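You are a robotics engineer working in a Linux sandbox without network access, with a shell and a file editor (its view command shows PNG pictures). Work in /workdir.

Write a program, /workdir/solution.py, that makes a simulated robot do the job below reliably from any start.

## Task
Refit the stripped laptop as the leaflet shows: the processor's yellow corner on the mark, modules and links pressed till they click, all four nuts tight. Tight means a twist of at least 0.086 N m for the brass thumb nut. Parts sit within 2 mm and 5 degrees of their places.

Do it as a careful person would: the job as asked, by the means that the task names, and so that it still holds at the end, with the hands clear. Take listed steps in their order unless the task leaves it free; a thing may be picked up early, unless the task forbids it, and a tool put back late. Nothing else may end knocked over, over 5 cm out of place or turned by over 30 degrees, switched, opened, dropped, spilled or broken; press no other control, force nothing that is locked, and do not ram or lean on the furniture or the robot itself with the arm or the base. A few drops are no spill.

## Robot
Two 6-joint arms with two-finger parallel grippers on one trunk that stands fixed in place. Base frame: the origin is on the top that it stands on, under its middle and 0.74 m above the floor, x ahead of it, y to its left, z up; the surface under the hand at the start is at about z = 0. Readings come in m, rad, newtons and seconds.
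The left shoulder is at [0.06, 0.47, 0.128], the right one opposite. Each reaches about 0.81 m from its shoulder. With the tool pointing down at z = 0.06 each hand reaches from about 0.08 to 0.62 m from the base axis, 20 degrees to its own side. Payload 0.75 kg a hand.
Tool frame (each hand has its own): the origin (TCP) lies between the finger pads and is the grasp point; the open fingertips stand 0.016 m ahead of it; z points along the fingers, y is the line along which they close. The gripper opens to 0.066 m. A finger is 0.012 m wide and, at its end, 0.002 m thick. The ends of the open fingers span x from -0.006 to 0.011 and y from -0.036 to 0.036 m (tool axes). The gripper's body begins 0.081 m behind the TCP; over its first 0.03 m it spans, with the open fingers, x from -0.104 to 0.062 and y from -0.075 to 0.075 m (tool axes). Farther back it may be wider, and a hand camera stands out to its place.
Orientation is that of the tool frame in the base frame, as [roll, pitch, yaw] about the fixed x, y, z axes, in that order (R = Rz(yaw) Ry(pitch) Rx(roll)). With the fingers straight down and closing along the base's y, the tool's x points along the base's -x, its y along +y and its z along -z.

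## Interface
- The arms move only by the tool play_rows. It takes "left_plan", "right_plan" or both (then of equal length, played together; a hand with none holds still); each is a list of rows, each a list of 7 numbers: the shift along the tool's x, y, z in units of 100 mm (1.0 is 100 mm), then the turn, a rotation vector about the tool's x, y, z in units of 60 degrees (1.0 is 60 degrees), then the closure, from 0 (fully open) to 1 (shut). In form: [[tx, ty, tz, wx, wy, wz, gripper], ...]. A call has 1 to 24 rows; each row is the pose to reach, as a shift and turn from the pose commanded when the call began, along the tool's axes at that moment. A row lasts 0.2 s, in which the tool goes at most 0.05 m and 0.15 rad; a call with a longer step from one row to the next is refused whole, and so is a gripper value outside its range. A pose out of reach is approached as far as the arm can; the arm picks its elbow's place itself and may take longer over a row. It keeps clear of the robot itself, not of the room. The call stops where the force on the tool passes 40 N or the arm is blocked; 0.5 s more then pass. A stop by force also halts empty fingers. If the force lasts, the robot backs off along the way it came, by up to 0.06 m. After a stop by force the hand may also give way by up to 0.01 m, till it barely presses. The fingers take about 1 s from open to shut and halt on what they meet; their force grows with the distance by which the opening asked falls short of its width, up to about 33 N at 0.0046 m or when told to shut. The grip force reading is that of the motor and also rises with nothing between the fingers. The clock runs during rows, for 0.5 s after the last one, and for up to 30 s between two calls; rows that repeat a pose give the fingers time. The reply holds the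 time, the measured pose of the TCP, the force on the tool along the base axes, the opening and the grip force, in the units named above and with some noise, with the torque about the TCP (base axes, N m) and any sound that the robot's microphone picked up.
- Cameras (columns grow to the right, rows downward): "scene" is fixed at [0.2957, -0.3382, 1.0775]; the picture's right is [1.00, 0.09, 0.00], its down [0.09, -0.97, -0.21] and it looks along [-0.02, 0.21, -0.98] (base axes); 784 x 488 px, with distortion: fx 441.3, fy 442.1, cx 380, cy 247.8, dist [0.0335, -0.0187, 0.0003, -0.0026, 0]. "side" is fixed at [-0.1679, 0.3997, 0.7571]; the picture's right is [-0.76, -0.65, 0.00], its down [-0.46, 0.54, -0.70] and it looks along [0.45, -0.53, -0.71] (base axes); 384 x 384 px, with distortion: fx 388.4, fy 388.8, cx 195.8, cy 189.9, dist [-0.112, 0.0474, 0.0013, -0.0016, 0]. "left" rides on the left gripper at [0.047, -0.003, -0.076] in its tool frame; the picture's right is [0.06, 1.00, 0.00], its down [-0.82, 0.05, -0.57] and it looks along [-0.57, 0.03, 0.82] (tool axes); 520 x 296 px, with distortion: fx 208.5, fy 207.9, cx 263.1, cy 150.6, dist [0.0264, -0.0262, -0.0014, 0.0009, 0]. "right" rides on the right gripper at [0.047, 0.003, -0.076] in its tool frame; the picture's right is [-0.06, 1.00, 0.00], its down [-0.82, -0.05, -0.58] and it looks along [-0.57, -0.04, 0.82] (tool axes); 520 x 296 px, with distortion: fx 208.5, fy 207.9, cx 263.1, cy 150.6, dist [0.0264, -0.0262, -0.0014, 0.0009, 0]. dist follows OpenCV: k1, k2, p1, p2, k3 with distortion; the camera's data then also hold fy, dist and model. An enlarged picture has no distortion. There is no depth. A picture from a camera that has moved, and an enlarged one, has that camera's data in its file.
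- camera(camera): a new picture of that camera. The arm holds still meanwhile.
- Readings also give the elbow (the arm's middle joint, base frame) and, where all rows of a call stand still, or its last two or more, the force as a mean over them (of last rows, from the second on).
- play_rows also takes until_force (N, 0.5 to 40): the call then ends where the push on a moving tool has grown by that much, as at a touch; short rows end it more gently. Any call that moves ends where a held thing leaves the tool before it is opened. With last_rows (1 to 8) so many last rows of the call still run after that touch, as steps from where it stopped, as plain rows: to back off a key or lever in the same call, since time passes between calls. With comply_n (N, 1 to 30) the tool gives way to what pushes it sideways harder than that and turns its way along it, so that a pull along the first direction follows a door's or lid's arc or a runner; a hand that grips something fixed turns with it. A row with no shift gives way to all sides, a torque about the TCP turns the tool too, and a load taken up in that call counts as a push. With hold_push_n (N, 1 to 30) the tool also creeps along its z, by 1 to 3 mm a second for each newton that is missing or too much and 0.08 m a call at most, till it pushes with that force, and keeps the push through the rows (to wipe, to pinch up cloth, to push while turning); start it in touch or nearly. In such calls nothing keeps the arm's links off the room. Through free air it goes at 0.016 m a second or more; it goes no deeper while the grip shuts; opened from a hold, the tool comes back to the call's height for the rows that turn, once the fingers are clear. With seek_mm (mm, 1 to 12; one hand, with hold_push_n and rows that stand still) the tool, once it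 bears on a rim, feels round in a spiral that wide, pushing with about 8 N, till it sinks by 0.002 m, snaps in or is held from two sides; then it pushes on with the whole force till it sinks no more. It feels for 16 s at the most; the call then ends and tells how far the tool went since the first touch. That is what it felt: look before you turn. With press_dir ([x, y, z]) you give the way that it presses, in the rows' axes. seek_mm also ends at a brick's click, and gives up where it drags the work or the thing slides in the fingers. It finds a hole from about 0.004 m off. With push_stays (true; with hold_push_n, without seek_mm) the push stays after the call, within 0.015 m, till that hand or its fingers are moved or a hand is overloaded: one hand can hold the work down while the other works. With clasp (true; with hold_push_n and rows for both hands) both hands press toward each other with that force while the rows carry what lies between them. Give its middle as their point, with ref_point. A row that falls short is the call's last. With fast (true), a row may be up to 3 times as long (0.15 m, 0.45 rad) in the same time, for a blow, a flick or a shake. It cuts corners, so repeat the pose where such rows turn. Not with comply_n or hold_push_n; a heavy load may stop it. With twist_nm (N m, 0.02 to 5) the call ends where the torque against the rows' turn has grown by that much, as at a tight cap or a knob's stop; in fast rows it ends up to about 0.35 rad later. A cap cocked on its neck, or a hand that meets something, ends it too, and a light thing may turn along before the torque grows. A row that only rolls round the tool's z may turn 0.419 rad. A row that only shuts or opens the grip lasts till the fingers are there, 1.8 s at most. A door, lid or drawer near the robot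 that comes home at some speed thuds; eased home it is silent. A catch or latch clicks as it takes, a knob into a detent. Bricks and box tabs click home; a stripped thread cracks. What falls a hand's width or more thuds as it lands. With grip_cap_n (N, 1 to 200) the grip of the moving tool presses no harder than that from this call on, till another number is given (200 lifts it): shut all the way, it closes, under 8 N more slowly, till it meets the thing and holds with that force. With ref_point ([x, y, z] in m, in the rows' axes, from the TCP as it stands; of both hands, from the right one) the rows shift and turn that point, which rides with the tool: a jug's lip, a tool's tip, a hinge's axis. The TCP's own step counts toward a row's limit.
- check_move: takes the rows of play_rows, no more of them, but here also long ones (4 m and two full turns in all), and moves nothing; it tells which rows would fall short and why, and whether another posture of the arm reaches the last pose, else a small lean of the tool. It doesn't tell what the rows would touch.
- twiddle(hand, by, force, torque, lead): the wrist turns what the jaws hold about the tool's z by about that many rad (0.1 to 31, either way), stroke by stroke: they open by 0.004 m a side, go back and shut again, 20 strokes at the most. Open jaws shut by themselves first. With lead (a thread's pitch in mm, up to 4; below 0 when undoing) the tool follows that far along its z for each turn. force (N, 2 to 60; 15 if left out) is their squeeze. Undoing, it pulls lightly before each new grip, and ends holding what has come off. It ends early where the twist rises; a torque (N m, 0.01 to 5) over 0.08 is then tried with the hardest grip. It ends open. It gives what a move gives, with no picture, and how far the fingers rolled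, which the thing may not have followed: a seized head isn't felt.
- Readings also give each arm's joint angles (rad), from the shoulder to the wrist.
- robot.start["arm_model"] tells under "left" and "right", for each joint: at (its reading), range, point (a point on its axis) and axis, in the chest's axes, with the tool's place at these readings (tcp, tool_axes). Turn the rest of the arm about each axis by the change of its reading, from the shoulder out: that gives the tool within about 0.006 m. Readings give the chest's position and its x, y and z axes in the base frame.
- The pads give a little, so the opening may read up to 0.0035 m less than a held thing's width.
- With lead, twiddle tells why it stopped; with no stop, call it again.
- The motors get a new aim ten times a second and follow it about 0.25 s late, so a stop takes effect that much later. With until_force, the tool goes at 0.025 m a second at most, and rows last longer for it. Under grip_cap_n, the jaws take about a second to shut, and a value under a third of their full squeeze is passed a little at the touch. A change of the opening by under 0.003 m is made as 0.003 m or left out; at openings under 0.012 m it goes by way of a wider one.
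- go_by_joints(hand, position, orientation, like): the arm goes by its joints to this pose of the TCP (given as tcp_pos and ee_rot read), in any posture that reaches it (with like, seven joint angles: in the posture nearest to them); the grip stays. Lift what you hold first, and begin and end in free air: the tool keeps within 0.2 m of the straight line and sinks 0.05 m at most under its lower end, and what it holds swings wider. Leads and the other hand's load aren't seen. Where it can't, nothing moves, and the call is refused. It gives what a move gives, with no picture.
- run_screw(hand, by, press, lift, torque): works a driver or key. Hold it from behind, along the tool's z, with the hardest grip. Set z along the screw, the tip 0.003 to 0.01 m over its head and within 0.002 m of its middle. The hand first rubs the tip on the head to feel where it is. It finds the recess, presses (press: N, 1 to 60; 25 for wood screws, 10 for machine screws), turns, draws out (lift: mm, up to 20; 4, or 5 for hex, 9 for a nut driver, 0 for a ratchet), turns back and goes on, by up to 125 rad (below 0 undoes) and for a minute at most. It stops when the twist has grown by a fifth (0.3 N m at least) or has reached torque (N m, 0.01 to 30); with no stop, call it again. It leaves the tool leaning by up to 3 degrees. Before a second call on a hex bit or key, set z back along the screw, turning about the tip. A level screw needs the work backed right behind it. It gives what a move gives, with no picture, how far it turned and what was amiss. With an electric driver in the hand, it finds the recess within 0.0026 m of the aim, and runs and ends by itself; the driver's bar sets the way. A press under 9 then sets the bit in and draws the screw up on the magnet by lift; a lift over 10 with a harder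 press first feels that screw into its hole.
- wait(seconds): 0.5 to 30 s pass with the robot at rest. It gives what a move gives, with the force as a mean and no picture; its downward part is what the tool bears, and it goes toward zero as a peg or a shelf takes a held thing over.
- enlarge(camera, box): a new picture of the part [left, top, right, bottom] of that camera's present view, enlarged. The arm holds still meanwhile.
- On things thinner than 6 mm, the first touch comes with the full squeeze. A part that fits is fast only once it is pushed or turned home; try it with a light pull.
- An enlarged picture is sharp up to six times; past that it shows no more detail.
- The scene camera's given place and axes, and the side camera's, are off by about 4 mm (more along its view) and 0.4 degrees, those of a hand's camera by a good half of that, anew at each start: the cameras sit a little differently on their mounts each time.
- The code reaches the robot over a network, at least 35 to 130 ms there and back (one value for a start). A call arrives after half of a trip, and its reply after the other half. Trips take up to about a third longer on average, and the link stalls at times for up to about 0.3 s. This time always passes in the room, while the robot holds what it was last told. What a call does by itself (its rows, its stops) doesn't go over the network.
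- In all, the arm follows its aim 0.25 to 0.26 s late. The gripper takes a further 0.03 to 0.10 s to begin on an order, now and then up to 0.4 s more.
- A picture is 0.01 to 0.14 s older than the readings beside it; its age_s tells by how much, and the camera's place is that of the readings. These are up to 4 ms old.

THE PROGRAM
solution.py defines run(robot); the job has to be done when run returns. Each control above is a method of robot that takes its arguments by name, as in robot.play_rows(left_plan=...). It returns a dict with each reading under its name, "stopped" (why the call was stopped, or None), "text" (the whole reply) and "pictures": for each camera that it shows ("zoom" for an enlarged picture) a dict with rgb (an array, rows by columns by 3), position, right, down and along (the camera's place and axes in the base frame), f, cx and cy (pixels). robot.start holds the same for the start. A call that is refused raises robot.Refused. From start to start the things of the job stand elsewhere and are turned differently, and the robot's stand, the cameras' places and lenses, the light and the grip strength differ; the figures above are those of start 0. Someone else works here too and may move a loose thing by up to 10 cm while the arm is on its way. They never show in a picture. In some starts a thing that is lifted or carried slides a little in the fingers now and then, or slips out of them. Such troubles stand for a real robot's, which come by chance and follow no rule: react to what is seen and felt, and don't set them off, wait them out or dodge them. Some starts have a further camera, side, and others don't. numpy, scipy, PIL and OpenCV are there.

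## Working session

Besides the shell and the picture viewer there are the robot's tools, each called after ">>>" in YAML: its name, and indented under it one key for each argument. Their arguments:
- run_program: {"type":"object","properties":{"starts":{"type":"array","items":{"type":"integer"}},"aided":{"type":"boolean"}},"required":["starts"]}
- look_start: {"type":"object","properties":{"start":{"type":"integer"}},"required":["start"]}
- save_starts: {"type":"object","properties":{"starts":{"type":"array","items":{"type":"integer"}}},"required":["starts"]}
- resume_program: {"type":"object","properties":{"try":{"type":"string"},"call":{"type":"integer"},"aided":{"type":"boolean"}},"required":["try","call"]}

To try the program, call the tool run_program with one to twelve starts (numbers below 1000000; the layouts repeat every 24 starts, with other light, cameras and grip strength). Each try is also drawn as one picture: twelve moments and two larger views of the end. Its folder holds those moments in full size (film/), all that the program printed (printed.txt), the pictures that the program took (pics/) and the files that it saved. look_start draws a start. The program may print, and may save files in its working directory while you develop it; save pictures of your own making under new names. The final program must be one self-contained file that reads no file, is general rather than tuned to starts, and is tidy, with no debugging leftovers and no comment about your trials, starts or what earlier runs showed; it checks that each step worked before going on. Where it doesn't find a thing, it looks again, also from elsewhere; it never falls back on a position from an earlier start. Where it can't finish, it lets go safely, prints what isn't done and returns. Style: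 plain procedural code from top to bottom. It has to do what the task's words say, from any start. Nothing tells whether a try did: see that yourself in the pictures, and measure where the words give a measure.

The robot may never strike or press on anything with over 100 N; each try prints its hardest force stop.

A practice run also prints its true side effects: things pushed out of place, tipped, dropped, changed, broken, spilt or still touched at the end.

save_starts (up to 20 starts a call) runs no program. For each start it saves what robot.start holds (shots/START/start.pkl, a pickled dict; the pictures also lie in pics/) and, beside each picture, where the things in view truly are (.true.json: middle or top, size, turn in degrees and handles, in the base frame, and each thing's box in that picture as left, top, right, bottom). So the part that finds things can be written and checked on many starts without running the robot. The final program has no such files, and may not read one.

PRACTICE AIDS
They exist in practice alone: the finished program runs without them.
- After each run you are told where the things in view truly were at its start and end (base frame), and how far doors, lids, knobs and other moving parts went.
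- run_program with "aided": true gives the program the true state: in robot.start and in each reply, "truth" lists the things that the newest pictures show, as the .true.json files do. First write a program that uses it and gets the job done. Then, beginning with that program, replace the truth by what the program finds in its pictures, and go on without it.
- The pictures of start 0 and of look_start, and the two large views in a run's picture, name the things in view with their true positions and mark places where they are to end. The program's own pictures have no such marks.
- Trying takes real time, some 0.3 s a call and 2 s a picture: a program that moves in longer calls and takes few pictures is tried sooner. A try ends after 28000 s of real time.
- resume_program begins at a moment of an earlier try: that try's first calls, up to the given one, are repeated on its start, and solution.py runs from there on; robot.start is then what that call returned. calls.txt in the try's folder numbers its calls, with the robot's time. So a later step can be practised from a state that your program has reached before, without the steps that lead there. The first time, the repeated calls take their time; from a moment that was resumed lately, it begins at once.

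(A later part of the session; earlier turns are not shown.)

```bash
cd /workdir && cat src/g_job.py
```

```text
# ------------------------------------------------------------------ taking and putting

def close_look(cell, arm, thing, margin):
    return look(cell, arm, corners(thing["kind"]["model"], thing["pose"], margin))


def spot(cell, thing, way):
    """Go over the thing and see just how it lies. Returns whether it is there."""
    arm = way["arm"]
    travel(cell, arm, raised(thing["pose"] @ way["hold"] @ pose([0, 0, -0.03]), 0.025))
    set_opening(cell, arm, WIDEST)
    view = close_look(cell, arm, thing, 0.025)
    found = [(kind, *each) for kind in cell["kinds"].values() if kind["name"] == thing["kind"]["name"]
             for each in [recognise([view], kind, thing["pose"], 0.012), *sightings(view, kind, thing["pose"][:3, 3], 0.02, 1)]]
    kind, place, score = max(found, key=lambda each: each[2])
    if score > LIKELY:
        thing.update(kind=kind, pose=right_way_round(view, kind, place))
    return score > LIKELY


def grip(cell, arm, tool, width):
    """Come down to tool and shut the fingers. Returns whether they have met a thing of this width; else they open again."""
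    opening = WIDEST * (1 - arm["closure"])
    if steer(cell, arm, raised(tool, 2.5 * MM), 1.5 * MM):
        lower(cell, arm, tool, 0)
    if norm(miss(arm, tool)[:2]) > 3 * MM or miss(arm, tool)[2] > 1.5 * MM:
        return False
    set_opening(cell, arm, 0)
    if -4 * MM < arm["opening"] - width < 0.27 * width:
        return True
    set_opening(cell, arm, opening)
    return False


def take(cell, thing, way):
    """Grip the thing and lift it. Returns whether the hand holds it."""
    arm = way["arm"]
    travel(cell, arm, raised(thing["pose"] @ way["hold"], 0.022))
    view = close_look(cell, arm, thing, 0.008)
    place, score = match([view], thing["kind"]["model"], thing["pose"], [0.002] * 3 + [0.01, 0.01, 0.03], 0.004)
    if score < 0.25:
        return False
    thing["pose"] = place
    set_opening(cell, arm, way["opening"])
    if grip(cell, arm, place @ way["hold"], way["width"]):
        arm.update(held=thing, hold=inverse(place) @ true_tool(arm), width=arm["opening"] + 1.2 * MM, origin=place)
        arm["hold"] = arm["hold"] @ pose([0, inverse(arm["hold"])[1, 3] - inverse(way["hold"])[1, 3], 0])
        cell["rests"].append((thing["kind"]["sole"], place))
        forget(cell, thing)
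    move(cell, arm, raised(true_tool(arm), 0.03), pace=0.008)
    if arm["force"][2] < -10:
        put_back(cell, arm)
    return holding(arm)


def holding(arm):
    """Whether the fingers still have their thing between them."""
    if arm["held"] and arm["opening"] < 0.5 * arm["width"]:
        arm["held"] = None
    return arm["held"] is not None


def check_hold(cell, arm):
    """See how the thing sits in the fingers, and where the hand is over the laptop. Returns whether the laptop was seen."""
    thing = arm["held"]
    model = thing["kind"]["model"]
    view = look(cell, arm)
    seen = learn(arm, view, cell["bench"], cell["laptop"], [(model, true_tool(arm, view["q"]) @ inverse(arm["hold"]))])
    thing["pose"] = true_tool(arm) @ inverse(arm["hold"])
    view = close_look(cell, arm, thing, 0.008)
    tool = true_tool(arm, view["q"])
    guess = tool @ inverse(arm["hold"])
    place, score = match([view], model, guess, [1 * MM, 1 * MM, 0.4 * MM, 0.02, 0.02, 0.02], 0.003)
    if score < 0.5:
        slid = match([view], model, guess, [0.005] * 3 + [0.15] * 3, 0.01)
        place, score = slid if slid[1] > score + 0.1 else (place, score)
    if score > 0.25:
        arm["hold"] = inverse(place) @ tool
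    return seen


def land(cell, arm, tool, entry):
    """Come down from over tool till something bears the hand, past pins or guides that begin at the height entry."""
    steer(cell, arm, raised(tool, entry + 3 * MM), 1.1 * MM)
    lower(cell, arm, tool, 0.012)


def put(cell, arm, goal, entry=0.0, slack=0.006, attempts=range(8)):
    """Set the held thing down at goal, in later attempts a little to one side or another.

    Returns whether it came down to within slack; the hand still grips it."""
    for attempt in attempts:
        travel(cell, arm, raised(goal @ arm["hold"], entry + 0.016))
        if not holding(arm):
            return False
        if not check_hold(cell, arm) or attempt % 3 == 2:
            travel(cell, arm, raised(goal @ arm["hold"], 0.07))
            if not check_hold(cell, arm):
                continue
            travel(cell, arm, raised(goal @ arm["hold"], entry + 0.016))
        aside = about(2, 2.4 * attempt)[:3, 0] * 0.8 * MM * (attempt > 1)
        land(cell, arm, pose(aside) @ goal @ arm["hold"], entry)
        off = miss(arm, goal @ arm["hold"])
        if not holding(arm) or (off[2] < slack and norm(off[:2]) < 2.9 * MM):
            return holding(arm)
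    return False


def let_go(cell, arm):
    """Open the fingers where they are, as far as there is room, and rise. Returns the thing."""
    thing, arm["held"] = arm["held"], None
    thing["pose"] = true_tool(arm) @ inverse(arm["hold"])
    relax(cell, arm)
    set_opening(cell, arm, roomiest(cell, relief(cell), true_tool(arm), arm["width"], (12, 8, 5))[0])
    move(cell, arm, raised(true_tool(arm), 0.03), pace=0.008)
    return thing


def put_back(cell, arm):
    """Leave what the hand still holds where it was taken from."""
    if holding(arm):
        travel(cell, arm, raised(arm["origin"] @ arm["hold"], 0.016))
        land(cell, arm, arm["origin"] @ arm["hold"], 0)
    if holding(arm):
        cell["loose"].append(let_go(cell, arm))


def inspect(cell, arm, thing, seat):
    """Measure how a thing that was just let go lies: how far beside and above its seat, how much turned and tilted."""
    model = thing["kind"]["model"]
    set_opening(cell, arm, WIDEST)
    learn(arm, look(cell, arm), cell["bench"], cell["laptop"], [(model, thing["pose"])])
    view = close_look(cell, arm, thing, 0.01)
    found = [match([view], model, guess, [0.003] * 3 + [0.04] * 3, 0.004) for guess in (seat, thing["pose"])]
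    thing["pose"], score = max(found, key=by_score)
    off = gap(seat, thing["pose"])
    return np.array([norm(off[:2]), off[2], abs(off[5]), norm(off[3:5])]) if score > LIKELY else np.full(4, np.inf)


# ------------------------------------------------------------------ pressing and screwing

SEATED, IN_SOCKET = (1.7 * MM, 2.6 * MM, 3.5 * DEG, 3.5 * DEG), (1.0 * MM, 4 * MM, 3 * DEG, 7 * DEG)
STROKE, PITCH, NUT_GRIP = 2.75, 0.7 * MM, 35.3 * MM
# The wrist reads about 0.035 N m of its own friction beside the nut's twist, which grows by TWIST_RATE a radian.
TWIST_RATE, TIGHT = 0.2, 0.145


def press(cell, arm, thing, seat):
    """Press on the middle of a module or link with the shut fingertips till it clicks. Returns the arm that did it."""
    top = (0, 0, thing["kind"]["model"]["high"][2] / MM, 0, False, 0)
    ways = [(each, seat @ hold_for(top, flip, lean), 3 * lean ** 2 + 0.4 * (each is not arm))
            for each in cell["arms"] for flip in np.arange(4) * np.pi / 2 for lean in LEANS]
    arm, tool, _ = min(ways, key=lambda way: way[2] + strain(cell, *way[:2]) + 0.1 * norm(gap(true_tool(way[0]), way[1])))
    set_opening(cell, arm, 0)
    for slack in (1.3, 1.3, 1.6, 2, 2.5):
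        travel(cell, arm, raised(tool, 0.018))
        learn(arm, look(cell, arm), cell["bench"], cell["laptop"], [(thing["kind"]["model"], thing["pose"])])
        land(cell, arm, tool, 1 * MM)
        if norm(miss(arm, tool)[:2]) < slack * MM:
            break
    for _ in range(9):
        if "snap" in cell["heard"] or arm["force"][2] > 29 or push(cell, arm, 4):
            break
    relax(cell, arm)
    move(cell, arm, raised(tool, 0.025), pace=0.008)
    return arm


def seat_part(cell, arm, seat):
    """Lay the held part on its seat, and press it home if it is one that clicks. Returns whether it is there to stay."""
    thing, kind = arm["held"], arm["held"]["kind"]
    cell["heard"] = []
    put(cell, arm, seat, kind["entry"], (3.2 if kind["clicks"] else 2.2) * MM)
    if not holding(arm):
        return False
    off = inspect(cell, arm, let_go(cell, arm), seat)
    for _ in range(2):
        if kind["clicks"] and "snap" not in cell["heard"] and all(off < IN_SOCKET):
            arm = press(cell, arm, thing, seat)
            off = inspect(cell, arm, thing, seat)
    done = "snap" in cell["heard"] if kind["clicks"] else all(off < SEATED)
    settle(cell, thing, seat, done, None if all(off < SEATED) else "true in its socket")
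    return done


def settle(cell, thing, seat, fitted, doubt):
    """Count a thing among the fitted ones, noting what about it is in doubt, or among the loose ones again."""
    if not fitted:
        cell["loose"].append(thing)
        return
    u, v, height = gap(cell["laptop"], seat)[:3] / MM
    for outline, foot, top, colour in thing["kind"]["prisms"]:
        cell["prisms"].append((outline + [u, v], foot + height, top + height, colour))
    cell["bench"] = laptop_shape(cell["prisms"])
    cell["fitted"].append(thing)
    cell["doubts"] += [f"a {thing['kind']['name']} may not be {doubt}"] if doubt else []


def screwed(seat, turn):
    """The motion of a nut that is turned down by this angle on the stud at seat."""
    return pose(seat[:3, 3] - [0, 0, PITCH * turn / (2 * np.pi)], [0, 0, -turn]) @ pose(-seat[:3, 3])


def wound_to(arm, seat, tool, wrist):
    """The tool's pose, turned about the stud so that the last joint has this angle."""
    return pose(seat[:3, 3], [0, 0, readings_for(arm, tool)[5] - wrist]) @ pose(-seat[:3, 3]) @ tool


def stroke(cell, arm, seat, angle, **options):
    """Turn the held nut down its stud by this angle. Returns why that was stopped, or None."""
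    start, turns = true_tool(arm), np.linspace(0, angle, int(abs(angle) / 0.135) + 2)[1:]
    return play(cell, arm, [readings_for(arm, screwed(seat, turn) @ start) + arm["lead"] for turn in turns], **options)


def withstands_pull(cell, arm):
    """Whether a light pull leaves the hand where it is; else it has risen by some millimetres."""
    start = true_tool(arm)
    for _ in range(16):
        if miss(arm, start)[2] > 4 * MM or push(cell, arm, -2.5):
            break
        if arm["force"][2] < -6.5:
            return not relax(cell, arm)
    return False


def thread_on(cell, arm, seat):
    """Set the held nut on its stud and give it a first turn. Returns whether the thread has taken.

    A nut that slides all the way down the stud is upside down."""
    for attempt in range(9):
        goal = wound_to(arm, seat, seat @ arm["hold"], -STROKE) @ inverse(arm["hold"])
        if put(cell, arm, goal, attempts=[attempt]) and miss(arm, goal @ arm["hold"])[2] > -6 * MM:
            stroke(cell, arm, seat, STROKE - arm["q"][5])
        if holding(arm) and miss(arm, goal @ arm["hold"])[2] < -6 * MM:
            arm["held"]["upside down"] = True
            relax(cell, arm)
            move(cell, arm, raised(true_tool(arm), 0.02), pace=0.004)
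            return False
        if not holding(arm) or withstands_pull(cell, arm):
            return holding(arm)
    return False


def grip_anew(cell, arm, seat, wrist):
    """Let go of the nut, wind the wrist back over it and take it by its upper part. Returns whether it is held."""
    tool = wound_to(arm, seat, pose([*seat[:2, 3], NUT_GRIP]) @ hold_for((0, 0, 0, 0, False, 0), 0, 0), wrist)
    relax(cell, arm)
    set_opening(cell, arm, arm["width"] + 8.5 * MM)
    for attempt in range(5):
        move(cell, arm, raised(true_tool(arm), 0.015), raised(tool, 0.016))
        if attempt:
            learn(arm, look(cell, arm), cell["bench"], cell["laptop"])
        if grip(cell, arm, tool, arm["width"]):
            return True
    return False


def wring(cell, arm, seat):
    """Ease a nut back and turn it on again in small steps, as much farther as its twist falls short.

    Returns whether it was tight both on the way and at the end, which a mere snag is not, and the highest twist."""
    step, twists, running = 0.045, [0.0], 0.0
    stroke(cell, arm, seat, -9 * step)
    for count in range(1, 29):
        if arm["q"][5] > STROKE + 0.2 or stroke(cell, arm, seat, step):
            break
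        twists.append(arm["twist"])
        running = np.mean(twists[:7][-5:]) + 5 * step * TWIST_RATE
        if count > 9 + max(TIGHT + 0.035 - running, 0) / (step * TWIST_RATE) and np.mean(twists[-3:]) > TIGHT:
            return running > TIGHT, max(twists)
    return False, max(twists)


def tighten(cell, arm, seat):
    """Turn the nut down, stroke by stroke, and wring it once it meets its seat. Returns whether it is tight."""
    met = False
    for _ in range(22):
        if not (met and -2.55 < arm["q"][5] < 1.5) and not grip_anew(cell, arm, seat, -1.0 if met else -STROKE):
            return False
        if met:
            tight, highest = wring(cell, arm, seat)
            if tight:
                return True
            met = highest > 0.11
        else:
            met = stroke(cell, arm, seat, STROKE - arm["q"][5], twist_nm=0.08)
    return False


def screw_on(cell, arm, seat):
    """Screw the held nut down on its stud. Returns whether it has gone on."""
    thing = arm["held"]
    if not thread_on(cell, arm, seat):
        put_back(cell, arm)
        return False
    tight = tighten(cell, arm, seat)
    seat = pose([*seat[:2, 3], NUT_FOOT * MM], seat[:3, :3])
    arm.update(held=thing, hold=inverse(seat) @ true_tool(arm))
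    on_stud = inspect(cell, arm, let_go(cell, arm), seat)[0] < 3 * MM or tight
    settle(cell, thing, seat, on_stud, None if tight else "tight")
    return on_stud


# ------------------------------------------------------------------ the job

ORDER = [("blue speaker", 0), ("red speaker", 0), ("fan", 0), ("fan", 1), ("port board", 0), ("processor", 0),
         ("heat sink", 0), ("nut", 0), ("nut", 1), ("radio card", 0), ("drive", 0), ("drive", 1), ("memory module", 0),
         ("memory module", 1), ("battery", 0), ("nut", 2), ("nut", 3), ("red link", 0), ("yellow link", 0)]


def fetch(cell, thing, seat):
    """Take a loose thing for this seat. Returns the way in which it is held, or None."""
    way = plan(cell, thing, seat)
    way = way and spot(cell, thing, way) and plan(cell, thing, seat)
    if way and take(cell, thing, way):
        return way
    if way:
        thing.setdefault("misses", []).append(thing["pose"] @ way["hold"])
    if not way or len(thing["misses"]) > 2:
        forget(cell, thing)
        cell["mirages"].append(thing)
    return None


def fit_part(cell, name, number):
    """Bring a part of this name to its seat, by way of a new hold where one won't do. Returns whether that worked.

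    One that gets lost is looked for at once, even if there are others, since it may have fallen in their way."""
    seat, things, searches = cell["laptop"] @ pose(np.array(cell["kinds"][name]["seats"][number]) * MM), [], 0
    for _ in range(20):
        if len(loose_ones(cell, name, seat)) < max(len(things), 1) and searches < 8:
            search(cell, name)
            searches += 1
        things = loose_ones(cell, name, seat)
        way = things and fetch(cell, things[0], seat)
        if way and not way["final"]:
            put(cell, way["arm"], way["goal"])
            if holding(way["arm"]):
                thing = let_go(cell, way["arm"])
                cell["loose"].append({"kind": thing["kind"], "pose": levelled(thing["pose"]), **way.get("after", {})})
        elif way and (screw_on if name == "nut" else seat_part)(cell, way["arm"], seat):
            return True
    return False


def get_ready(cell):
    """Find the laptop and the parts, and learn the arms' errors. Returns whether that worked."""
    for outward in PARKS:
        for arm in cell["arms"]:
            park(cell, arm, outward)
        view = find_laptop(cell)
        if view:
            survey_table(cell, view)
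            return all(calibrate(cell, arm) or calibrate(cell, arm) for arm in cell["arms"])
    return False


def run(robot):
    cell = {"robot": robot, "arms": [new_arm(robot.start, hand) for hand in HANDS], "kinds": all_kinds(),
            "scene": as_view(robot.start["pictures"]["scene"]), "mat": shape(mat_prisms(), 50), "prisms": laptop_prisms(),
            "bench": laptop_shape(laptop_prisms()), "loose": [], "fitted": [], "sightings": [], "mirages": [], "rests": [],
            "leaflet": (0.0, 0.26), "heard": [], "doubts": []}
    to_do = list(ORDER)
    try:
        if get_ready(cell):
            search(cell, *dict(ORDER))
            while to_do and fit_part(cell, *to_do[0]):
                to_do.pop(0)
    except robot.Refused as refusal:
        print("The robot refused a call:", refusal)
    for arm in sorted(cell["arms"], key=lambda arm: not arm["busy"]):
        with suppress(robot.Refused):
            put_back(cell, arm)
            park(cell, arm)
    left = cell["doubts"] + [f"a {name} is not fitted" for name, _ in to_do]
    print("Not done: " + "; ".join(left) if left else "All parts are fitted.")
```

```bash
cd /workdir && cat src/e_planning.py src/f_finding.py
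```

```text
# ------------------------------------------------------------------ choosing how to hold things and where to go

LEANS = np.radians([0, 10, -10, 20, -20, 28, -28, 35, -35])
# Stances of the hand: its lean, and its skew against the sides that it grips. The bold ones serve where no other does.
UPRIGHT, USUAL = [(0.0, 0.0)], [(lean, 0.0) for lean in LEANS]
STEEP = np.radians([(lean, 0) for lean in (35, -35, 42, -42, 48, -48)])
BOLD = np.radians([(lean, skew) for lean in (35, -35, 42, -42, 48, -48) for skew in (0, 20, -20)])
SAFE_HEIGHT, PARKS = 0.052, (0.02, -0.17)


def relief(cell, without=None):
    """The height in mm of all that is known to lie about, on a millimetre grid round the laptop."""
    standing = [(cell["mat"], cell["laptop"]), (cell["bench"], cell["laptop"])] + cell["rests"]
    standing += [(thing["kind"]["model"], thing["pose"]) for thing in cell["loose"] if thing is not without]
    tops = []
    for model, place in standing:
        points = carry(inverse(cell["laptop"]) @ place, model["walls"][:, 0]) / MM
        tops += [points[first:last] for first, last in model["runs"]]
    heights = np.zeros((1500, 1500), np.uint8)
    for top in sorted(tops, key=lambda top: top[:, 2].max()):
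        fill(heights, top[None, :, :2] + 750, round(top[:, 2].max()))
    return cv2.dilate(heights, np.ones((3, 3), np.uint8))


def clearance(cell, heights, points):
    """How far the points are above what lies under them."""
    points = carry(inverse(cell["laptop"]), points)
    column, row = np.clip(points[:, :2] / MM + 750.5, 0, 1499).astype(int).T
    return points[:, 2] - heights[row, column] * MM


def both_fingers(tool, opening):
    right = FINGERTIP + [0, opening / 2, 0]
    return carry(tool, np.r_[right, right * [1, -1, 1]])


def room_behind(cell, points):
    """How far the points are from the leaflet, which leans back behind the mat, and from the walls round the table."""
    (u, v, z), (middle, reach) = carry(inverse(cell["laptop"]), points).T, cell["leaflet"]
    leaflet = np.maximum(0.87 * (0.218 + 0.57 * z - v), np.maximum(np.abs(u - middle) - reach, z - 0.28))
    return min(leaflet.min(), 0.41 - v.max(), 0.62 - u.max())


def strain(cell, arm, tool):
    """How awkward a pose is for the arm: 0 at ease, and infinite where it cannot or must not go."""
    q, body = readings_for(arm, tool), carry(tool, GRIPPER_BODY)
    margins = np.array([(q[2] - 0.62) / 0.45, (3.0 - q[2]) / 0.2, (1.17 - q[1]) / 0.08,
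                        (76 * DEG + arm["side"] * q[0]) / (7 * DEG), (2.3 - abs(q[3])) / 0.8,
                        (q[4] - 0.35) / 0.4, (2.15 - q[4]) / 0.12, (2.9 - abs(q[5])) / 0.5,
                        (norm(tool[:2, 3] - arm["shoulder"][:2]) - 0.115) / 0.09,
                        (np.linalg.norm(body[:, :2] - arm["shoulder"][:2], axis=1).min() - 0.098) / 0.04,
                        (np.linalg.norm(body[:, :2], axis=1).min() - 0.04) / 0.04,
                        (room_behind(cell, body) - 0.008) / 0.02])
    return np.inf if margins.min() < 0 else float((np.maximum(1 - margins, 0) ** 2).sum())


def hold_for(pinch, flip, lean):
    """The tool's pose in the part's frame. A leaning finger has its lowest corner near the point of the grip."""
    u, v, tip, _, along_u, _ = pinch
    slant = np.clip(lean / (20 * DEG), -1, 1)
    tip += (5.1 - 4.1 * abs(slant)) * abs(np.sin(lean))
    facing = pose(np.array([u, v, tip]) * MM, [0, 0, flip + along_u * np.pi / 2])
    return facing @ DOWN @ about(1, lean) @ pose(np.array([4.1 * slant - 2.4, 0, -16]) * MM)


def roomiest(cell, heights, tool, width, spares):
    """The widest of the openings that lets the fingertips in as low as any, and how far they are from touching."""
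    openings = [min(width + spare * MM, WIDEST) for spare in spares]
    rooms = [min(clearance(cell, heights, both_fingers(tool, (each + width) / 2)).min(),
                 clearance(cell, heights, both_fingers(tool, each)).min(), 0.002) for each in openings]
    best = int(np.argmax(np.array(rooms) > max(rooms) - 0.3 * MM))
    return openings[best], rooms[best]


def cost_at(cell, arm, heights, place, hold, width):
    """What speaks against having the part at place in this hold, with the opening that suits there."""
    tool = place @ hold
    cost = strain(cell, arm, tool) + strain(cell, arm, raised(tool, 0.03))
    if cost == np.inf or clearance(cell, heights, carry(tool, GRIPPER_BODY[:-1])).min() < 0.008:
        return np.inf, WIDEST, 0.0
    opening, room = roomiest(cell, heights, tool, width, (16, 11, 7))
    return cost + 40 * max(0.0, width + 0.011 - opening), opening, room


def ways_to_take(cell, thing, place, heights, stances):
    """Every hold in which a hand can take the thing from this place, the easiest first: after a miss, another and higher one."""
    kind, misses, ways = thing["kind"], thing.get("misses", []), []
    flips = np.arange(0, 360, 15 if kind["round"] else 180) * DEG
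    for arm, (rank, pinch), (lean, skew), flip in product(cell["arms"], enumerate(kind["grips"]), stances, flips):
        hold, width = hold_for(pinch, flip + skew, lean), pinch[5] * MM
        cost, opening, room = cost_at(cell, arm, heights, place, hold, width)
        if cost < np.inf:
            lift = np.clip((1.2 + 2 * len(misses)) * MM - room, 0, (pinch[3] - pinch[2]) * MM)
            cost += 0.3 * ((rank - len(misses)) % len(kind["grips"])) + sum(norm(tool - place @ hold) < 0.35 for tool in misses)
            cost += 2 * lean ** 2 - 0.3 * lean + abs(skew) * (3 if opening > width + 0.013 else 30)
            cost += 150 * lift + 1000 * max(0.0, -room - lift)
            ways.append({"arm": arm, "hold": raised(hold, lift), "width": width, "opening": opening,
                         "lean": lean, "cost": cost + 0.15 * np.abs(readings_for(arm, place @ hold) - arm["q"]).max()})
    return sorted(ways, key=lambda way: way["cost"])


def best_goal(cell, way, goals, heights):
    """Of the (pose, cost) goals, the one that is best reached in this hold: its whole cost and its pose."""
    best = np.inf, None
    for goal, extra in goals:
        if extra < best[0]:
            cost, _, room = cost_at(cell, way["arm"], heights, goal, way["hold"], way["width"])
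            cost += extra + 1500 * max(0.0, -room - 1.5 * MM)
            best = (cost, goal) if cost < best[0] else best
    return best


def best_way(cell, thing, place, goals, heights, stances, checked=True):
    """The easiest way to bring the thing from place to one of the goals in one hold, or None."""
    best = {"cost": np.inf}
    for way in ways_to_take(cell, thing, place, heights, stances)[:40]:
        if way["cost"] < best["cost"]:
            cost, goal = best_goal(cell, way, goals, heights)
            if way["cost"] + cost < best["cost"] and (not checked or can_reach(cell, way["arm"], place @ way["hold"])):
                best = dict(way, cost=way["cost"] + cost, goal=goal)
    return best if best["cost"] < np.inf else None


def can_reach(cell, arm, tool):
    """Ask the robot whether the arm gets to this pose without meeting its own body."""
    way = [tool_at(arm, arm["q"])]
    for stage in (raised(tool, 0.06), tool):
        q = way_between(arm, joints_at(arm, way[-1]), readings_for(arm, stage))
        way += [tool_at(arm, q[k]) for k in np.linspace(0, len(q) - 1, 6).astype(int)[1:]]
    rows = [row_between(tool_at(arm, arm["q"] + arm["lead"]), each, arm["closure"]) for each in way[1:]]
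    answer = cell["robot"].check_move(**{arm["hand"] + "_plan": rows})
    short = "".join(str(why) for key, why in answer.items() if "fall short" in key)
    return not ("robot's body" in short and str(len(rows)) in short.split("(")[0])


def spun(kind, place):
    """The poses that are as good as place: for a round thing, any turn of it."""
    return [place @ about(2, turn) for turn in np.arange(0, 360, 20 if kind["round"] else 360) * DEG]


def landings(cell, thing, heights):
    """Places in the battery's bay, or on the battery once that is in, where the thing can be set down for a new hold."""
    kind, places = thing["kind"], []
    for u in (0, -35, 35, -65, 65):
        for turn in np.arange(0, 1 if kind["round"] and not thing.get("upside down") else 360, 45) * DEG:
            place = cell["laptop"] @ pose([u * MM, -70 * MM, 0], [0, 0, turn])
            under = -clearance(cell, heights, carry(place, kind["model"]["points"] * [1.3, 1.15, 0]))
            if np.ptp(under) < 0.5 * MM:
                places.append(raised(place, under.max()))
    return places


def head_of(cell, thing):
    """Where a nut's head points. One that is found on its side is taken to have tipped off the mat's nearest edge."""
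    if not thing["kind"]["toppled"]:
        return -thing["pose"][:3, 2]
    on_mat = gap(cell["laptop"], thing["pose"])[:3] - (cell["mat"]["high"] + cell["mat"]["low"]) / 2
    outward = cell["laptop"][:3, :2] @ (on_mat / (cell["mat"]["high"] - cell["mat"]["low"]))[:2] ** 5
    return thing["pose"][:3, 0] * np.copysign(1, thing["pose"][:3, 0] @ thing.get("head", outward))


def plan_tipping(cell, thing, heights):
    """How to tip a nut by leaning the hand: from its head onto its side, or from its side onto its foot.

    Where there is no room for the latter, the nut is first carried off and laid with its head away from the robot."""
    place, best = thing["pose"], {"cost": np.inf}
    head, spots = place[:3, :3].T @ head_of(cell, thing), landings(cell, thing, heights)
    middle, tips = (7.5 * MM, [(60 * DEG, True), (0, False)]) if thing["kind"]["toppled"] else (4.5 * MM, [(70 * DEG, False)])
    for way in ways_to_take(cell, thing, place, heights, USUAL):
        for angle, stands in tips:
            tipped = pose([0, 0, 8.6 * MM], -np.sign(way["lean"]) * angle * way["hold"][:3, 1]) @ pose([0, 0, -middle])
            if way["cost"] > best["cost"] or abs(way["lean"]) < 0.45 * angle or (stands and tipped[2, :3] @ head < 0.5):
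                continue
            goals = [(spot @ tipped, 0.0 if stands else 7 - 3 * (spot @ tipped)[0, :3] @ head) for spot in spots]
            cost, goal = best_goal(cell, way, goals, heights)
            if way["cost"] + cost < best["cost"] and can_reach(cell, way["arm"], place @ way["hold"]):
                lying = goal[:3, :3] @ head
                after = {"kind": cell["kinds"]["nut" if stands else "toppled nut"], "head": lying,
                         "pose": pose((goal @ inverse(tipped))[:3, 3], [0, 0, np.arctan2(lying[1], lying[0])])}
                best = dict(way, cost=way["cost"] + cost, goal=goal, final=False, after=after)
    return best if best["cost"] < np.inf else None


def plan_turning_over(cell, thing, heights):
    """How to turn over a part that lies on its face: the hand swings it well past upright and lets it go over a landing."""
    spots, best = landings(cell, thing, heights), {"cost": np.inf}
    for way in ways_to_take(cell, thing, thing["pose"], heights, STEEP):
        goals = []
        for angle, drop in product((125, 118, 110), (2, 10, 18, 26)):
            swung = pose(turn=-np.sign(way["lean"]) * angle * DEG * way["hold"][:3, 1])
            rise = drop * MM - corners(thing["kind"]["model"], swung)[:, 2].min()
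            goals += [(raised(spot @ swung, rise), 0.12 * (125 - angle) + 0.1 * drop) for spot in spots]
        cost, goal = best_goal(cell, way, sorted(goals, key=by_score), heights)
        if way["cost"] + cost < best["cost"] and all(can_reach(cell, way["arm"], at @ way["hold"]) for at in (thing["pose"], goal)):
            best = dict(way, cost=way["cost"] + cost, goal=goal, final=False, swung=True)
    return best if best["cost"] < np.inf else None


def plan(cell, thing, seat):
    """How to take the thing: straight to its seat where one hold serves for both, else to a landing on the way."""
    kind, heights = thing["kind"], relief(cell, thing)
    if kind["toppled"] or thing.get("upside down"):
        return plan_tipping(cell, thing, heights)
    seats, stances = [(each, 0.0) for each in spun(kind, seat)], UPRIGHT if kind["round"] else USUAL
    direct = best_way(cell, thing, thing["pose"], seats, heights, stances)
    if direct and direct["cost"] < 3.5:
        return dict(direct, final=True)
    stages = []
    for place in landings(cell, thing, heights):
        onward = best_way(cell, thing, place, seats, heights, stances, checked=False)
        if onward:
            stages += [(each, onward["cost"] + 2.5) for each in spun(kind, place)]
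    stages.sort(key=by_score)
    relay = best_way(cell, thing, thing["pose"], stages, heights, USUAL)
    if direct and (not relay or direct["cost"] < relay["cost"]):
        return dict(direct, final=True)
    relay = relay or best_way(cell, thing, thing["pose"], stages, heights, BOLD)
    return relay and dict(relay, final=False)


def outline_of(arm, tool):
    """Points of the gripper and of what it holds."""
    held = [corners(arm["held"]["kind"]["model"], tool @ inverse(arm["hold"]))] if arm["held"] else []
    return np.vstack([carry(tool, GRIPPER_BODY), both_fingers(tool, arm["opening"])] + held)


def travel(cell, arm, tool):
    """Go to a pose over everything on the table, low, and clear of the leaflet. The other arm makes room."""
    for other in cell["arms"]:
        if other["adrift"] if other is arm else other["busy"]:
            park(cell, other)
    arm["busy"] = True
    here = true_tool(arm)
    if norm(gap(here, tool)[:3]) < 0.045 and norm((tool - here)[:2, 3]) < 0.022 and norm(gap(here, tool)[3:]) < 0.3:
        return move(cell, arm, tool, pace=0.015)
    routes = []
    for radius in (1.0, 0.44, 0.36):
        stops = [raised(end, max(0.0, SAFE_HEIGHT - outline_of(arm, end)[:, 2].min())) for end in (here, tool)]
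        for k, end in enumerate(stops[:]):
            out = np.r_[end[:2, 3] - arm["shoulder"][:2], 0]
            stops.insert(k + 1, pose(-out * max(0.0, 1 - radius / norm(out))) @ end)
        joints = [readings_for(arm, stop) for stop in stops]
        passed = [outline_of(arm, true_tool(arm, q)) for a, b in zip(joints, joints[1:]) for q in way_between(arm, a, b)[::3]]
        extra = max(0.0, SAFE_HEIGHT - np.vstack(passed)[:, 2].min())
        routes.append(([raised(stop, extra) for stop in stops], min(room_behind(cell, np.vstack(passed)), 0.015)))
        if routes[-1][1] >= 0.015:
            break
    stops = max(routes, key=by_score)[0]
    return move(cell, arm, *stops) or move(cell, arm, tool, pace=0.015)


def park(cell, arm, outward=PARKS[0]):
    """Put the arm aside, out of the scene camera's and the other arm's way, with its command set to its readings."""
    place = pose(arm["shoulder"] + [0.17, arm["side"] * outward, 0.12], [0, 0, np.arctan2(arm["side"] * outward, 0.17)])
    here = true_tool(arm)
    move(cell, arm, raised(here, max(0.0, 0.1 - here[2, 3])), place @ DOWN)
    arm["busy"] = outward < 0
    here = tool_at(arm, arm["q"])
    with suppress(cell["robot"].Refused):
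        take_readings(arm, cell["robot"].go_by_joints(hand=arm["hand"], position=here[:3, 3].tolist(),
                                                     orientation=Rotation.from_matrix(here[:3, :3]).as_euler("xyz").tolist()))
        arm.update(lead=np.zeros(6), adrift=False)


# ------------------------------------------------------------------ finding the laptop and the parts

SCENE_DOUBT = [0.02, 0.02, 0.008, 0.003, 0.003, 0.05]


def find_laptop(cell):
    """Find the laptop with the scene camera. Returns the overview, or None."""
    view, rest = enlarged(cell, "scene", cell["scene"]), pose([0.3, 0, 0], [0, 0, -np.pi / 2])
    guesses = likely_places(view, cell["bench"], rest, (0.15, 0.3), np.arange(-20, 21, 4) * DEG, 4, 110)
    found = [match([view], cell["bench"], guess, SCENE_DOUBT, 0.012) for guess, _ in guesses]
    cell["laptop"] = max(found, key=by_score, default=[rest])[0]
    whole = overview(cell)
    place, score = match([whole], cell["bench"], cell["laptop"], SCENE_DOUBT, 0.004)
    cell["laptop"] = pose([*place[:2, 3], 0], [0, 0, heading(place)])
    return whole if score > 0.25 else None


def find_leaflet(cell, view):
    """Note how far to the side the leaflet stands, if the view shows where one of its white margins ends."""
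    u, up = np.meshgrid(np.arange(-350, 351.0), np.arange(20, 120.0, 2))
    sheet = carry(cell["laptop"], np.stack([u, 218 + 0.5 * up, 0.87 * up], axis=-1) * MM)
    light = sample(view["rgb"], project(view, sheet)).min(axis=2)
    dull, bright = np.percentile(np.clip(light / (np.percentile(light, 99) + 1), 0.45, 0.75), [25, 85], axis=0)
    middles = np.arange(230, 471)
    steps = [dull[middles + side * 205] - bright[middles + side * np.arange(216, 230)[:, None]].max(axis=0) for side in (-1, 1)]
    scores = np.convolve(np.maximum(steps, 0).sum(axis=0), np.ones(5) / 5, "same")
    if scores.max() > 0.12:
        cell["leaflet"] = u[0, middles[scores.argmax()]] * MM, 0.222


def survey_table(cell, view):
    """Set the scene camera's pose right by the laptop, and look for the missing parts in its overview."""
    found = [match([view], cell["bench"], cell["laptop"], SCENE_DOUBT, reach) for reach in (0.004, 0.012)]
    place, score = max(found, key=by_score)
    if score > 0.25:
        cell["scene"]["pose"] = view["pose"] = cell["laptop"] @ inverse(place) @ view["pose"]
    find_leaflet(cell, view)
    survey(cell, view, carry(cell["laptop"], [0, 0.015, 0.009]), (0.32, 0.53), 4)


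def calibrate(cell, arm):
    """Learn the arm's errors from its fingertips and from views of the laptop in unlike postures."""
    views = []
    for u, v, turn, lean in [(150, 0, 1.5, 0), (100, -60, 1.5, 0), (40, -60, -0.75, 0.4), (150, -60, -0.75, 0.4),
                             (150, 60, -1.5, 0.4), (150, 60, -2.3, -0.35)]:
        spot = carry(cell["laptop"], [-u * MM * arm["side"], v * MM, 0.1])
        inward = np.arctan2(*(arm["shoulder"] - spot)[1::-1])
        tool = pose(spot, [0, 0, inward + turn * arm["side"]]) @ DOWN @ about(1, lean)
        if strain(cell, arm, tool) < np.inf and not travel(cell, arm, tool):
            if not views:
                tips = dict(look(cell, arm, both_fingers(true_tool(arm), arm["opening"] + 0.02)), blind=[])
                learn(arm, tips, fingertips(arm["opening"]))
            views.append(look(cell, arm))
            learn(arm, views[-1], cell["bench"], cell["laptop"])
    if len(views) < 3:
        return False
    arm["doubt"] = np.diag(ARM_DOUBT ** 2)
    learn(arm, tips, fingertips(arm["opening"]))
    return sum(learn(arm, view, cell["bench"], cell["laptop"]) for view in views) > 2


def overlap(one, other):
    """Whether two sightings are of the same thing: the middle of one lies on the other."""
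    for a, b in ((one, other), (other, one)):
        model = a["kind"]["model"]
        spot = (inverse(a["pose"]) @ b["pose"])[:2, 3]
        if (spot > 0.9 * model["low"][:2]).all() and (spot < 0.9 * model["high"][:2]).all():
            return True
    return False


def missing(cell, *names):
    known = [thing["kind"]["name"] for thing in cell["loose"] + cell["fitted"]]
    return any(known.count(name) < len(cell["kinds"][name]["seats"]) for name in names)


def resting(cell, heights, view, place):
    """A sighting's pose, slid along the line of sight till it rests on what is known to lie there."""
    toward = view["pose"][:3, 3] - place[:3, 3]
    line = place[:3, 3] + np.outer(np.linspace(0.04, 0, 41) - place[2, 3], toward / toward[2])
    return pose(line[np.argmin(clearance(cell, heights, line) > 0.5 * MM)], place[:3, :3])


def looks_like_brass(cell, thing):
    """Whether some known thing that is coloured much like a nut lies just where one seems to be."""
    patch = thing["patch"]
    own = paint(patch, thing["kind"]["model"], thing["pose"]) >= 0
    known = [(cell["bench"], cell["laptop"])] + [(other["kind"]["model"], other["pose"]) for other in cell["loose"]]
    warm = [model["colours"][paint(patch, model, at)] @ [1, 0, -1] > 60 for model, at in known]
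    return any((own & each).sum() > 0.3 * own.sum() for each in warm)


def adopt(cell, least):
    """Count the best sightings, down to the least score, among the loose things, as far as such things are missing.

    Each try that came to nothing at its place counts against one. Only a sure one may lie on a thing of another sort."""
    rated = [(thing, score - 0.2 * sum(other["kind"]["name"] == thing["kind"]["name"] and overlap(thing, other)
                                       for other in cell["mirages"])) for thing, score in cell["sightings"]]
    for thing, score in sorted(rated, key=lambda each: (each[0]["kind"]["name"] == "nut", -each[1])):
        name = thing["kind"]["name"]
        known = [other for other in cell["loose"] + cell["fitted"]
                 if other["kind"]["name"].endswith(name.split()[-1])] + (cell["loose"] if score < SURE else [])
        if score > least and missing(cell, name) and not any(overlap(thing, other) for other in known):
            cell["loose"] += [] if name == "nut" and looks_like_brass(cell, thing) else [thing]


def survey(cell, view, around, reach, count):
    """Look at so many places within reach of a point for each missing thing, but not at the pictures on the leaflet."""
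    heights = relief(dict(cell, loose=[]))
    for kind in cell["kinds"].values():
        if missing(cell, kind["name"]):
            for place, score in sightings(view, kind, around, reach, count * (3 if kind["name"] == "nut" else 1)):
                rest = resting(cell, heights, view, place)
                if abs(rest[2, 3] - place[2, 3]) > 5 * MM:
                    found = [(place, score), recognise([view], kind, rest, 0.005)]
                    found = [(at, rating - 0.2 * (at[2, 3] < rest[2, 3] - 6 * MM)) for at, rating in found]
                    place, score = max(found, key=by_score)
                if room_behind(cell, np.linspace(place[:3, 3], view["pose"][:3, 3], 100)) > -0.005:
                    patch = cropped(view, corners(kind["model"], place))
                    cell["sightings"].append(({"kind": kind, "pose": place, "patch": patch}, score))
    adopt(cell, FAIR)


def survey_from_near(cell, spot):
    """Look for the missing things round a spot, with the hand's camera that best looks down on it."""
    point, ways = np.r_[spot[:2], 0.013], []
    for turn in np.arange(12) * np.pi / 6:
        for lean in (0, 0.3, -0.3, 0.6, -0.6):
            tool = pose(point, [0, 0, turn]) @ DOWN @ about(1, lean) @ pose([0.045, 0, -0.19])
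            ways += [(tool, strain(cell, arm, tool) + 4 * (lean - 0.25) ** 2, arm) for arm in cell["arms"]]
    tool, cost, arm = min(ways, key=by_score)
    if cost < np.inf:
        travel(cell, arm, tool)
        set_opening(cell, arm, WIDEST)
        survey(cell, look(cell, arm, point + disc(0, 0, 0.11) @ np.eye(2, 3)), point, 0.12, 2)


def search(cell, *names):
    """Look for the missing things of these names: under the hand that worked last, with the scene camera, and all over."""
    last, cell["sightings"] = true_tool(max(cell["arms"], key=lambda arm: arm["busy"]))[:3, 3], []
    if missing(cell, *names):
        survey_from_near(cell, last)
    for outward in PARKS:
        if missing(cell, *names):
            for arm in cell["arms"]:
                park(cell, arm, outward)
            survey_table(cell, overview(cell))
    spots = carry(cell["laptop"], [(0.15 * u, 0.15 * v, 0) for u in range(-3, 4) for v in (-1.5, -0.5, 0.5, 1.5)])
    for spot in sorted(spots, key=lambda spot: norm(spot - last)):
        if missing(cell, *names):
            survey_from_near(cell, spot)
    adopt(cell, LIKELY)
    if missing(cell, *names):
        cell["mirages"] = []


def loose_ones(cell, name, seat):
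    """The loose things of this name: first those that lie in the laptop, where they are in the way, then the nearest."""
    def remoteness(thing):
        outside = (np.abs(gap(cell["laptop"], thing["pose"])[:2]) > cell["bench"]["high"][:2]).any()
        return outside, norm(gap(thing["pose"], seat)[:3])

    return sorted((thing for thing in cell["loose"] if thing["kind"]["name"] == name), key=remoteness)


def forget(cell, thing):
    cell["loose"] = [other for other in cell["loose"] if other is not thing]
```

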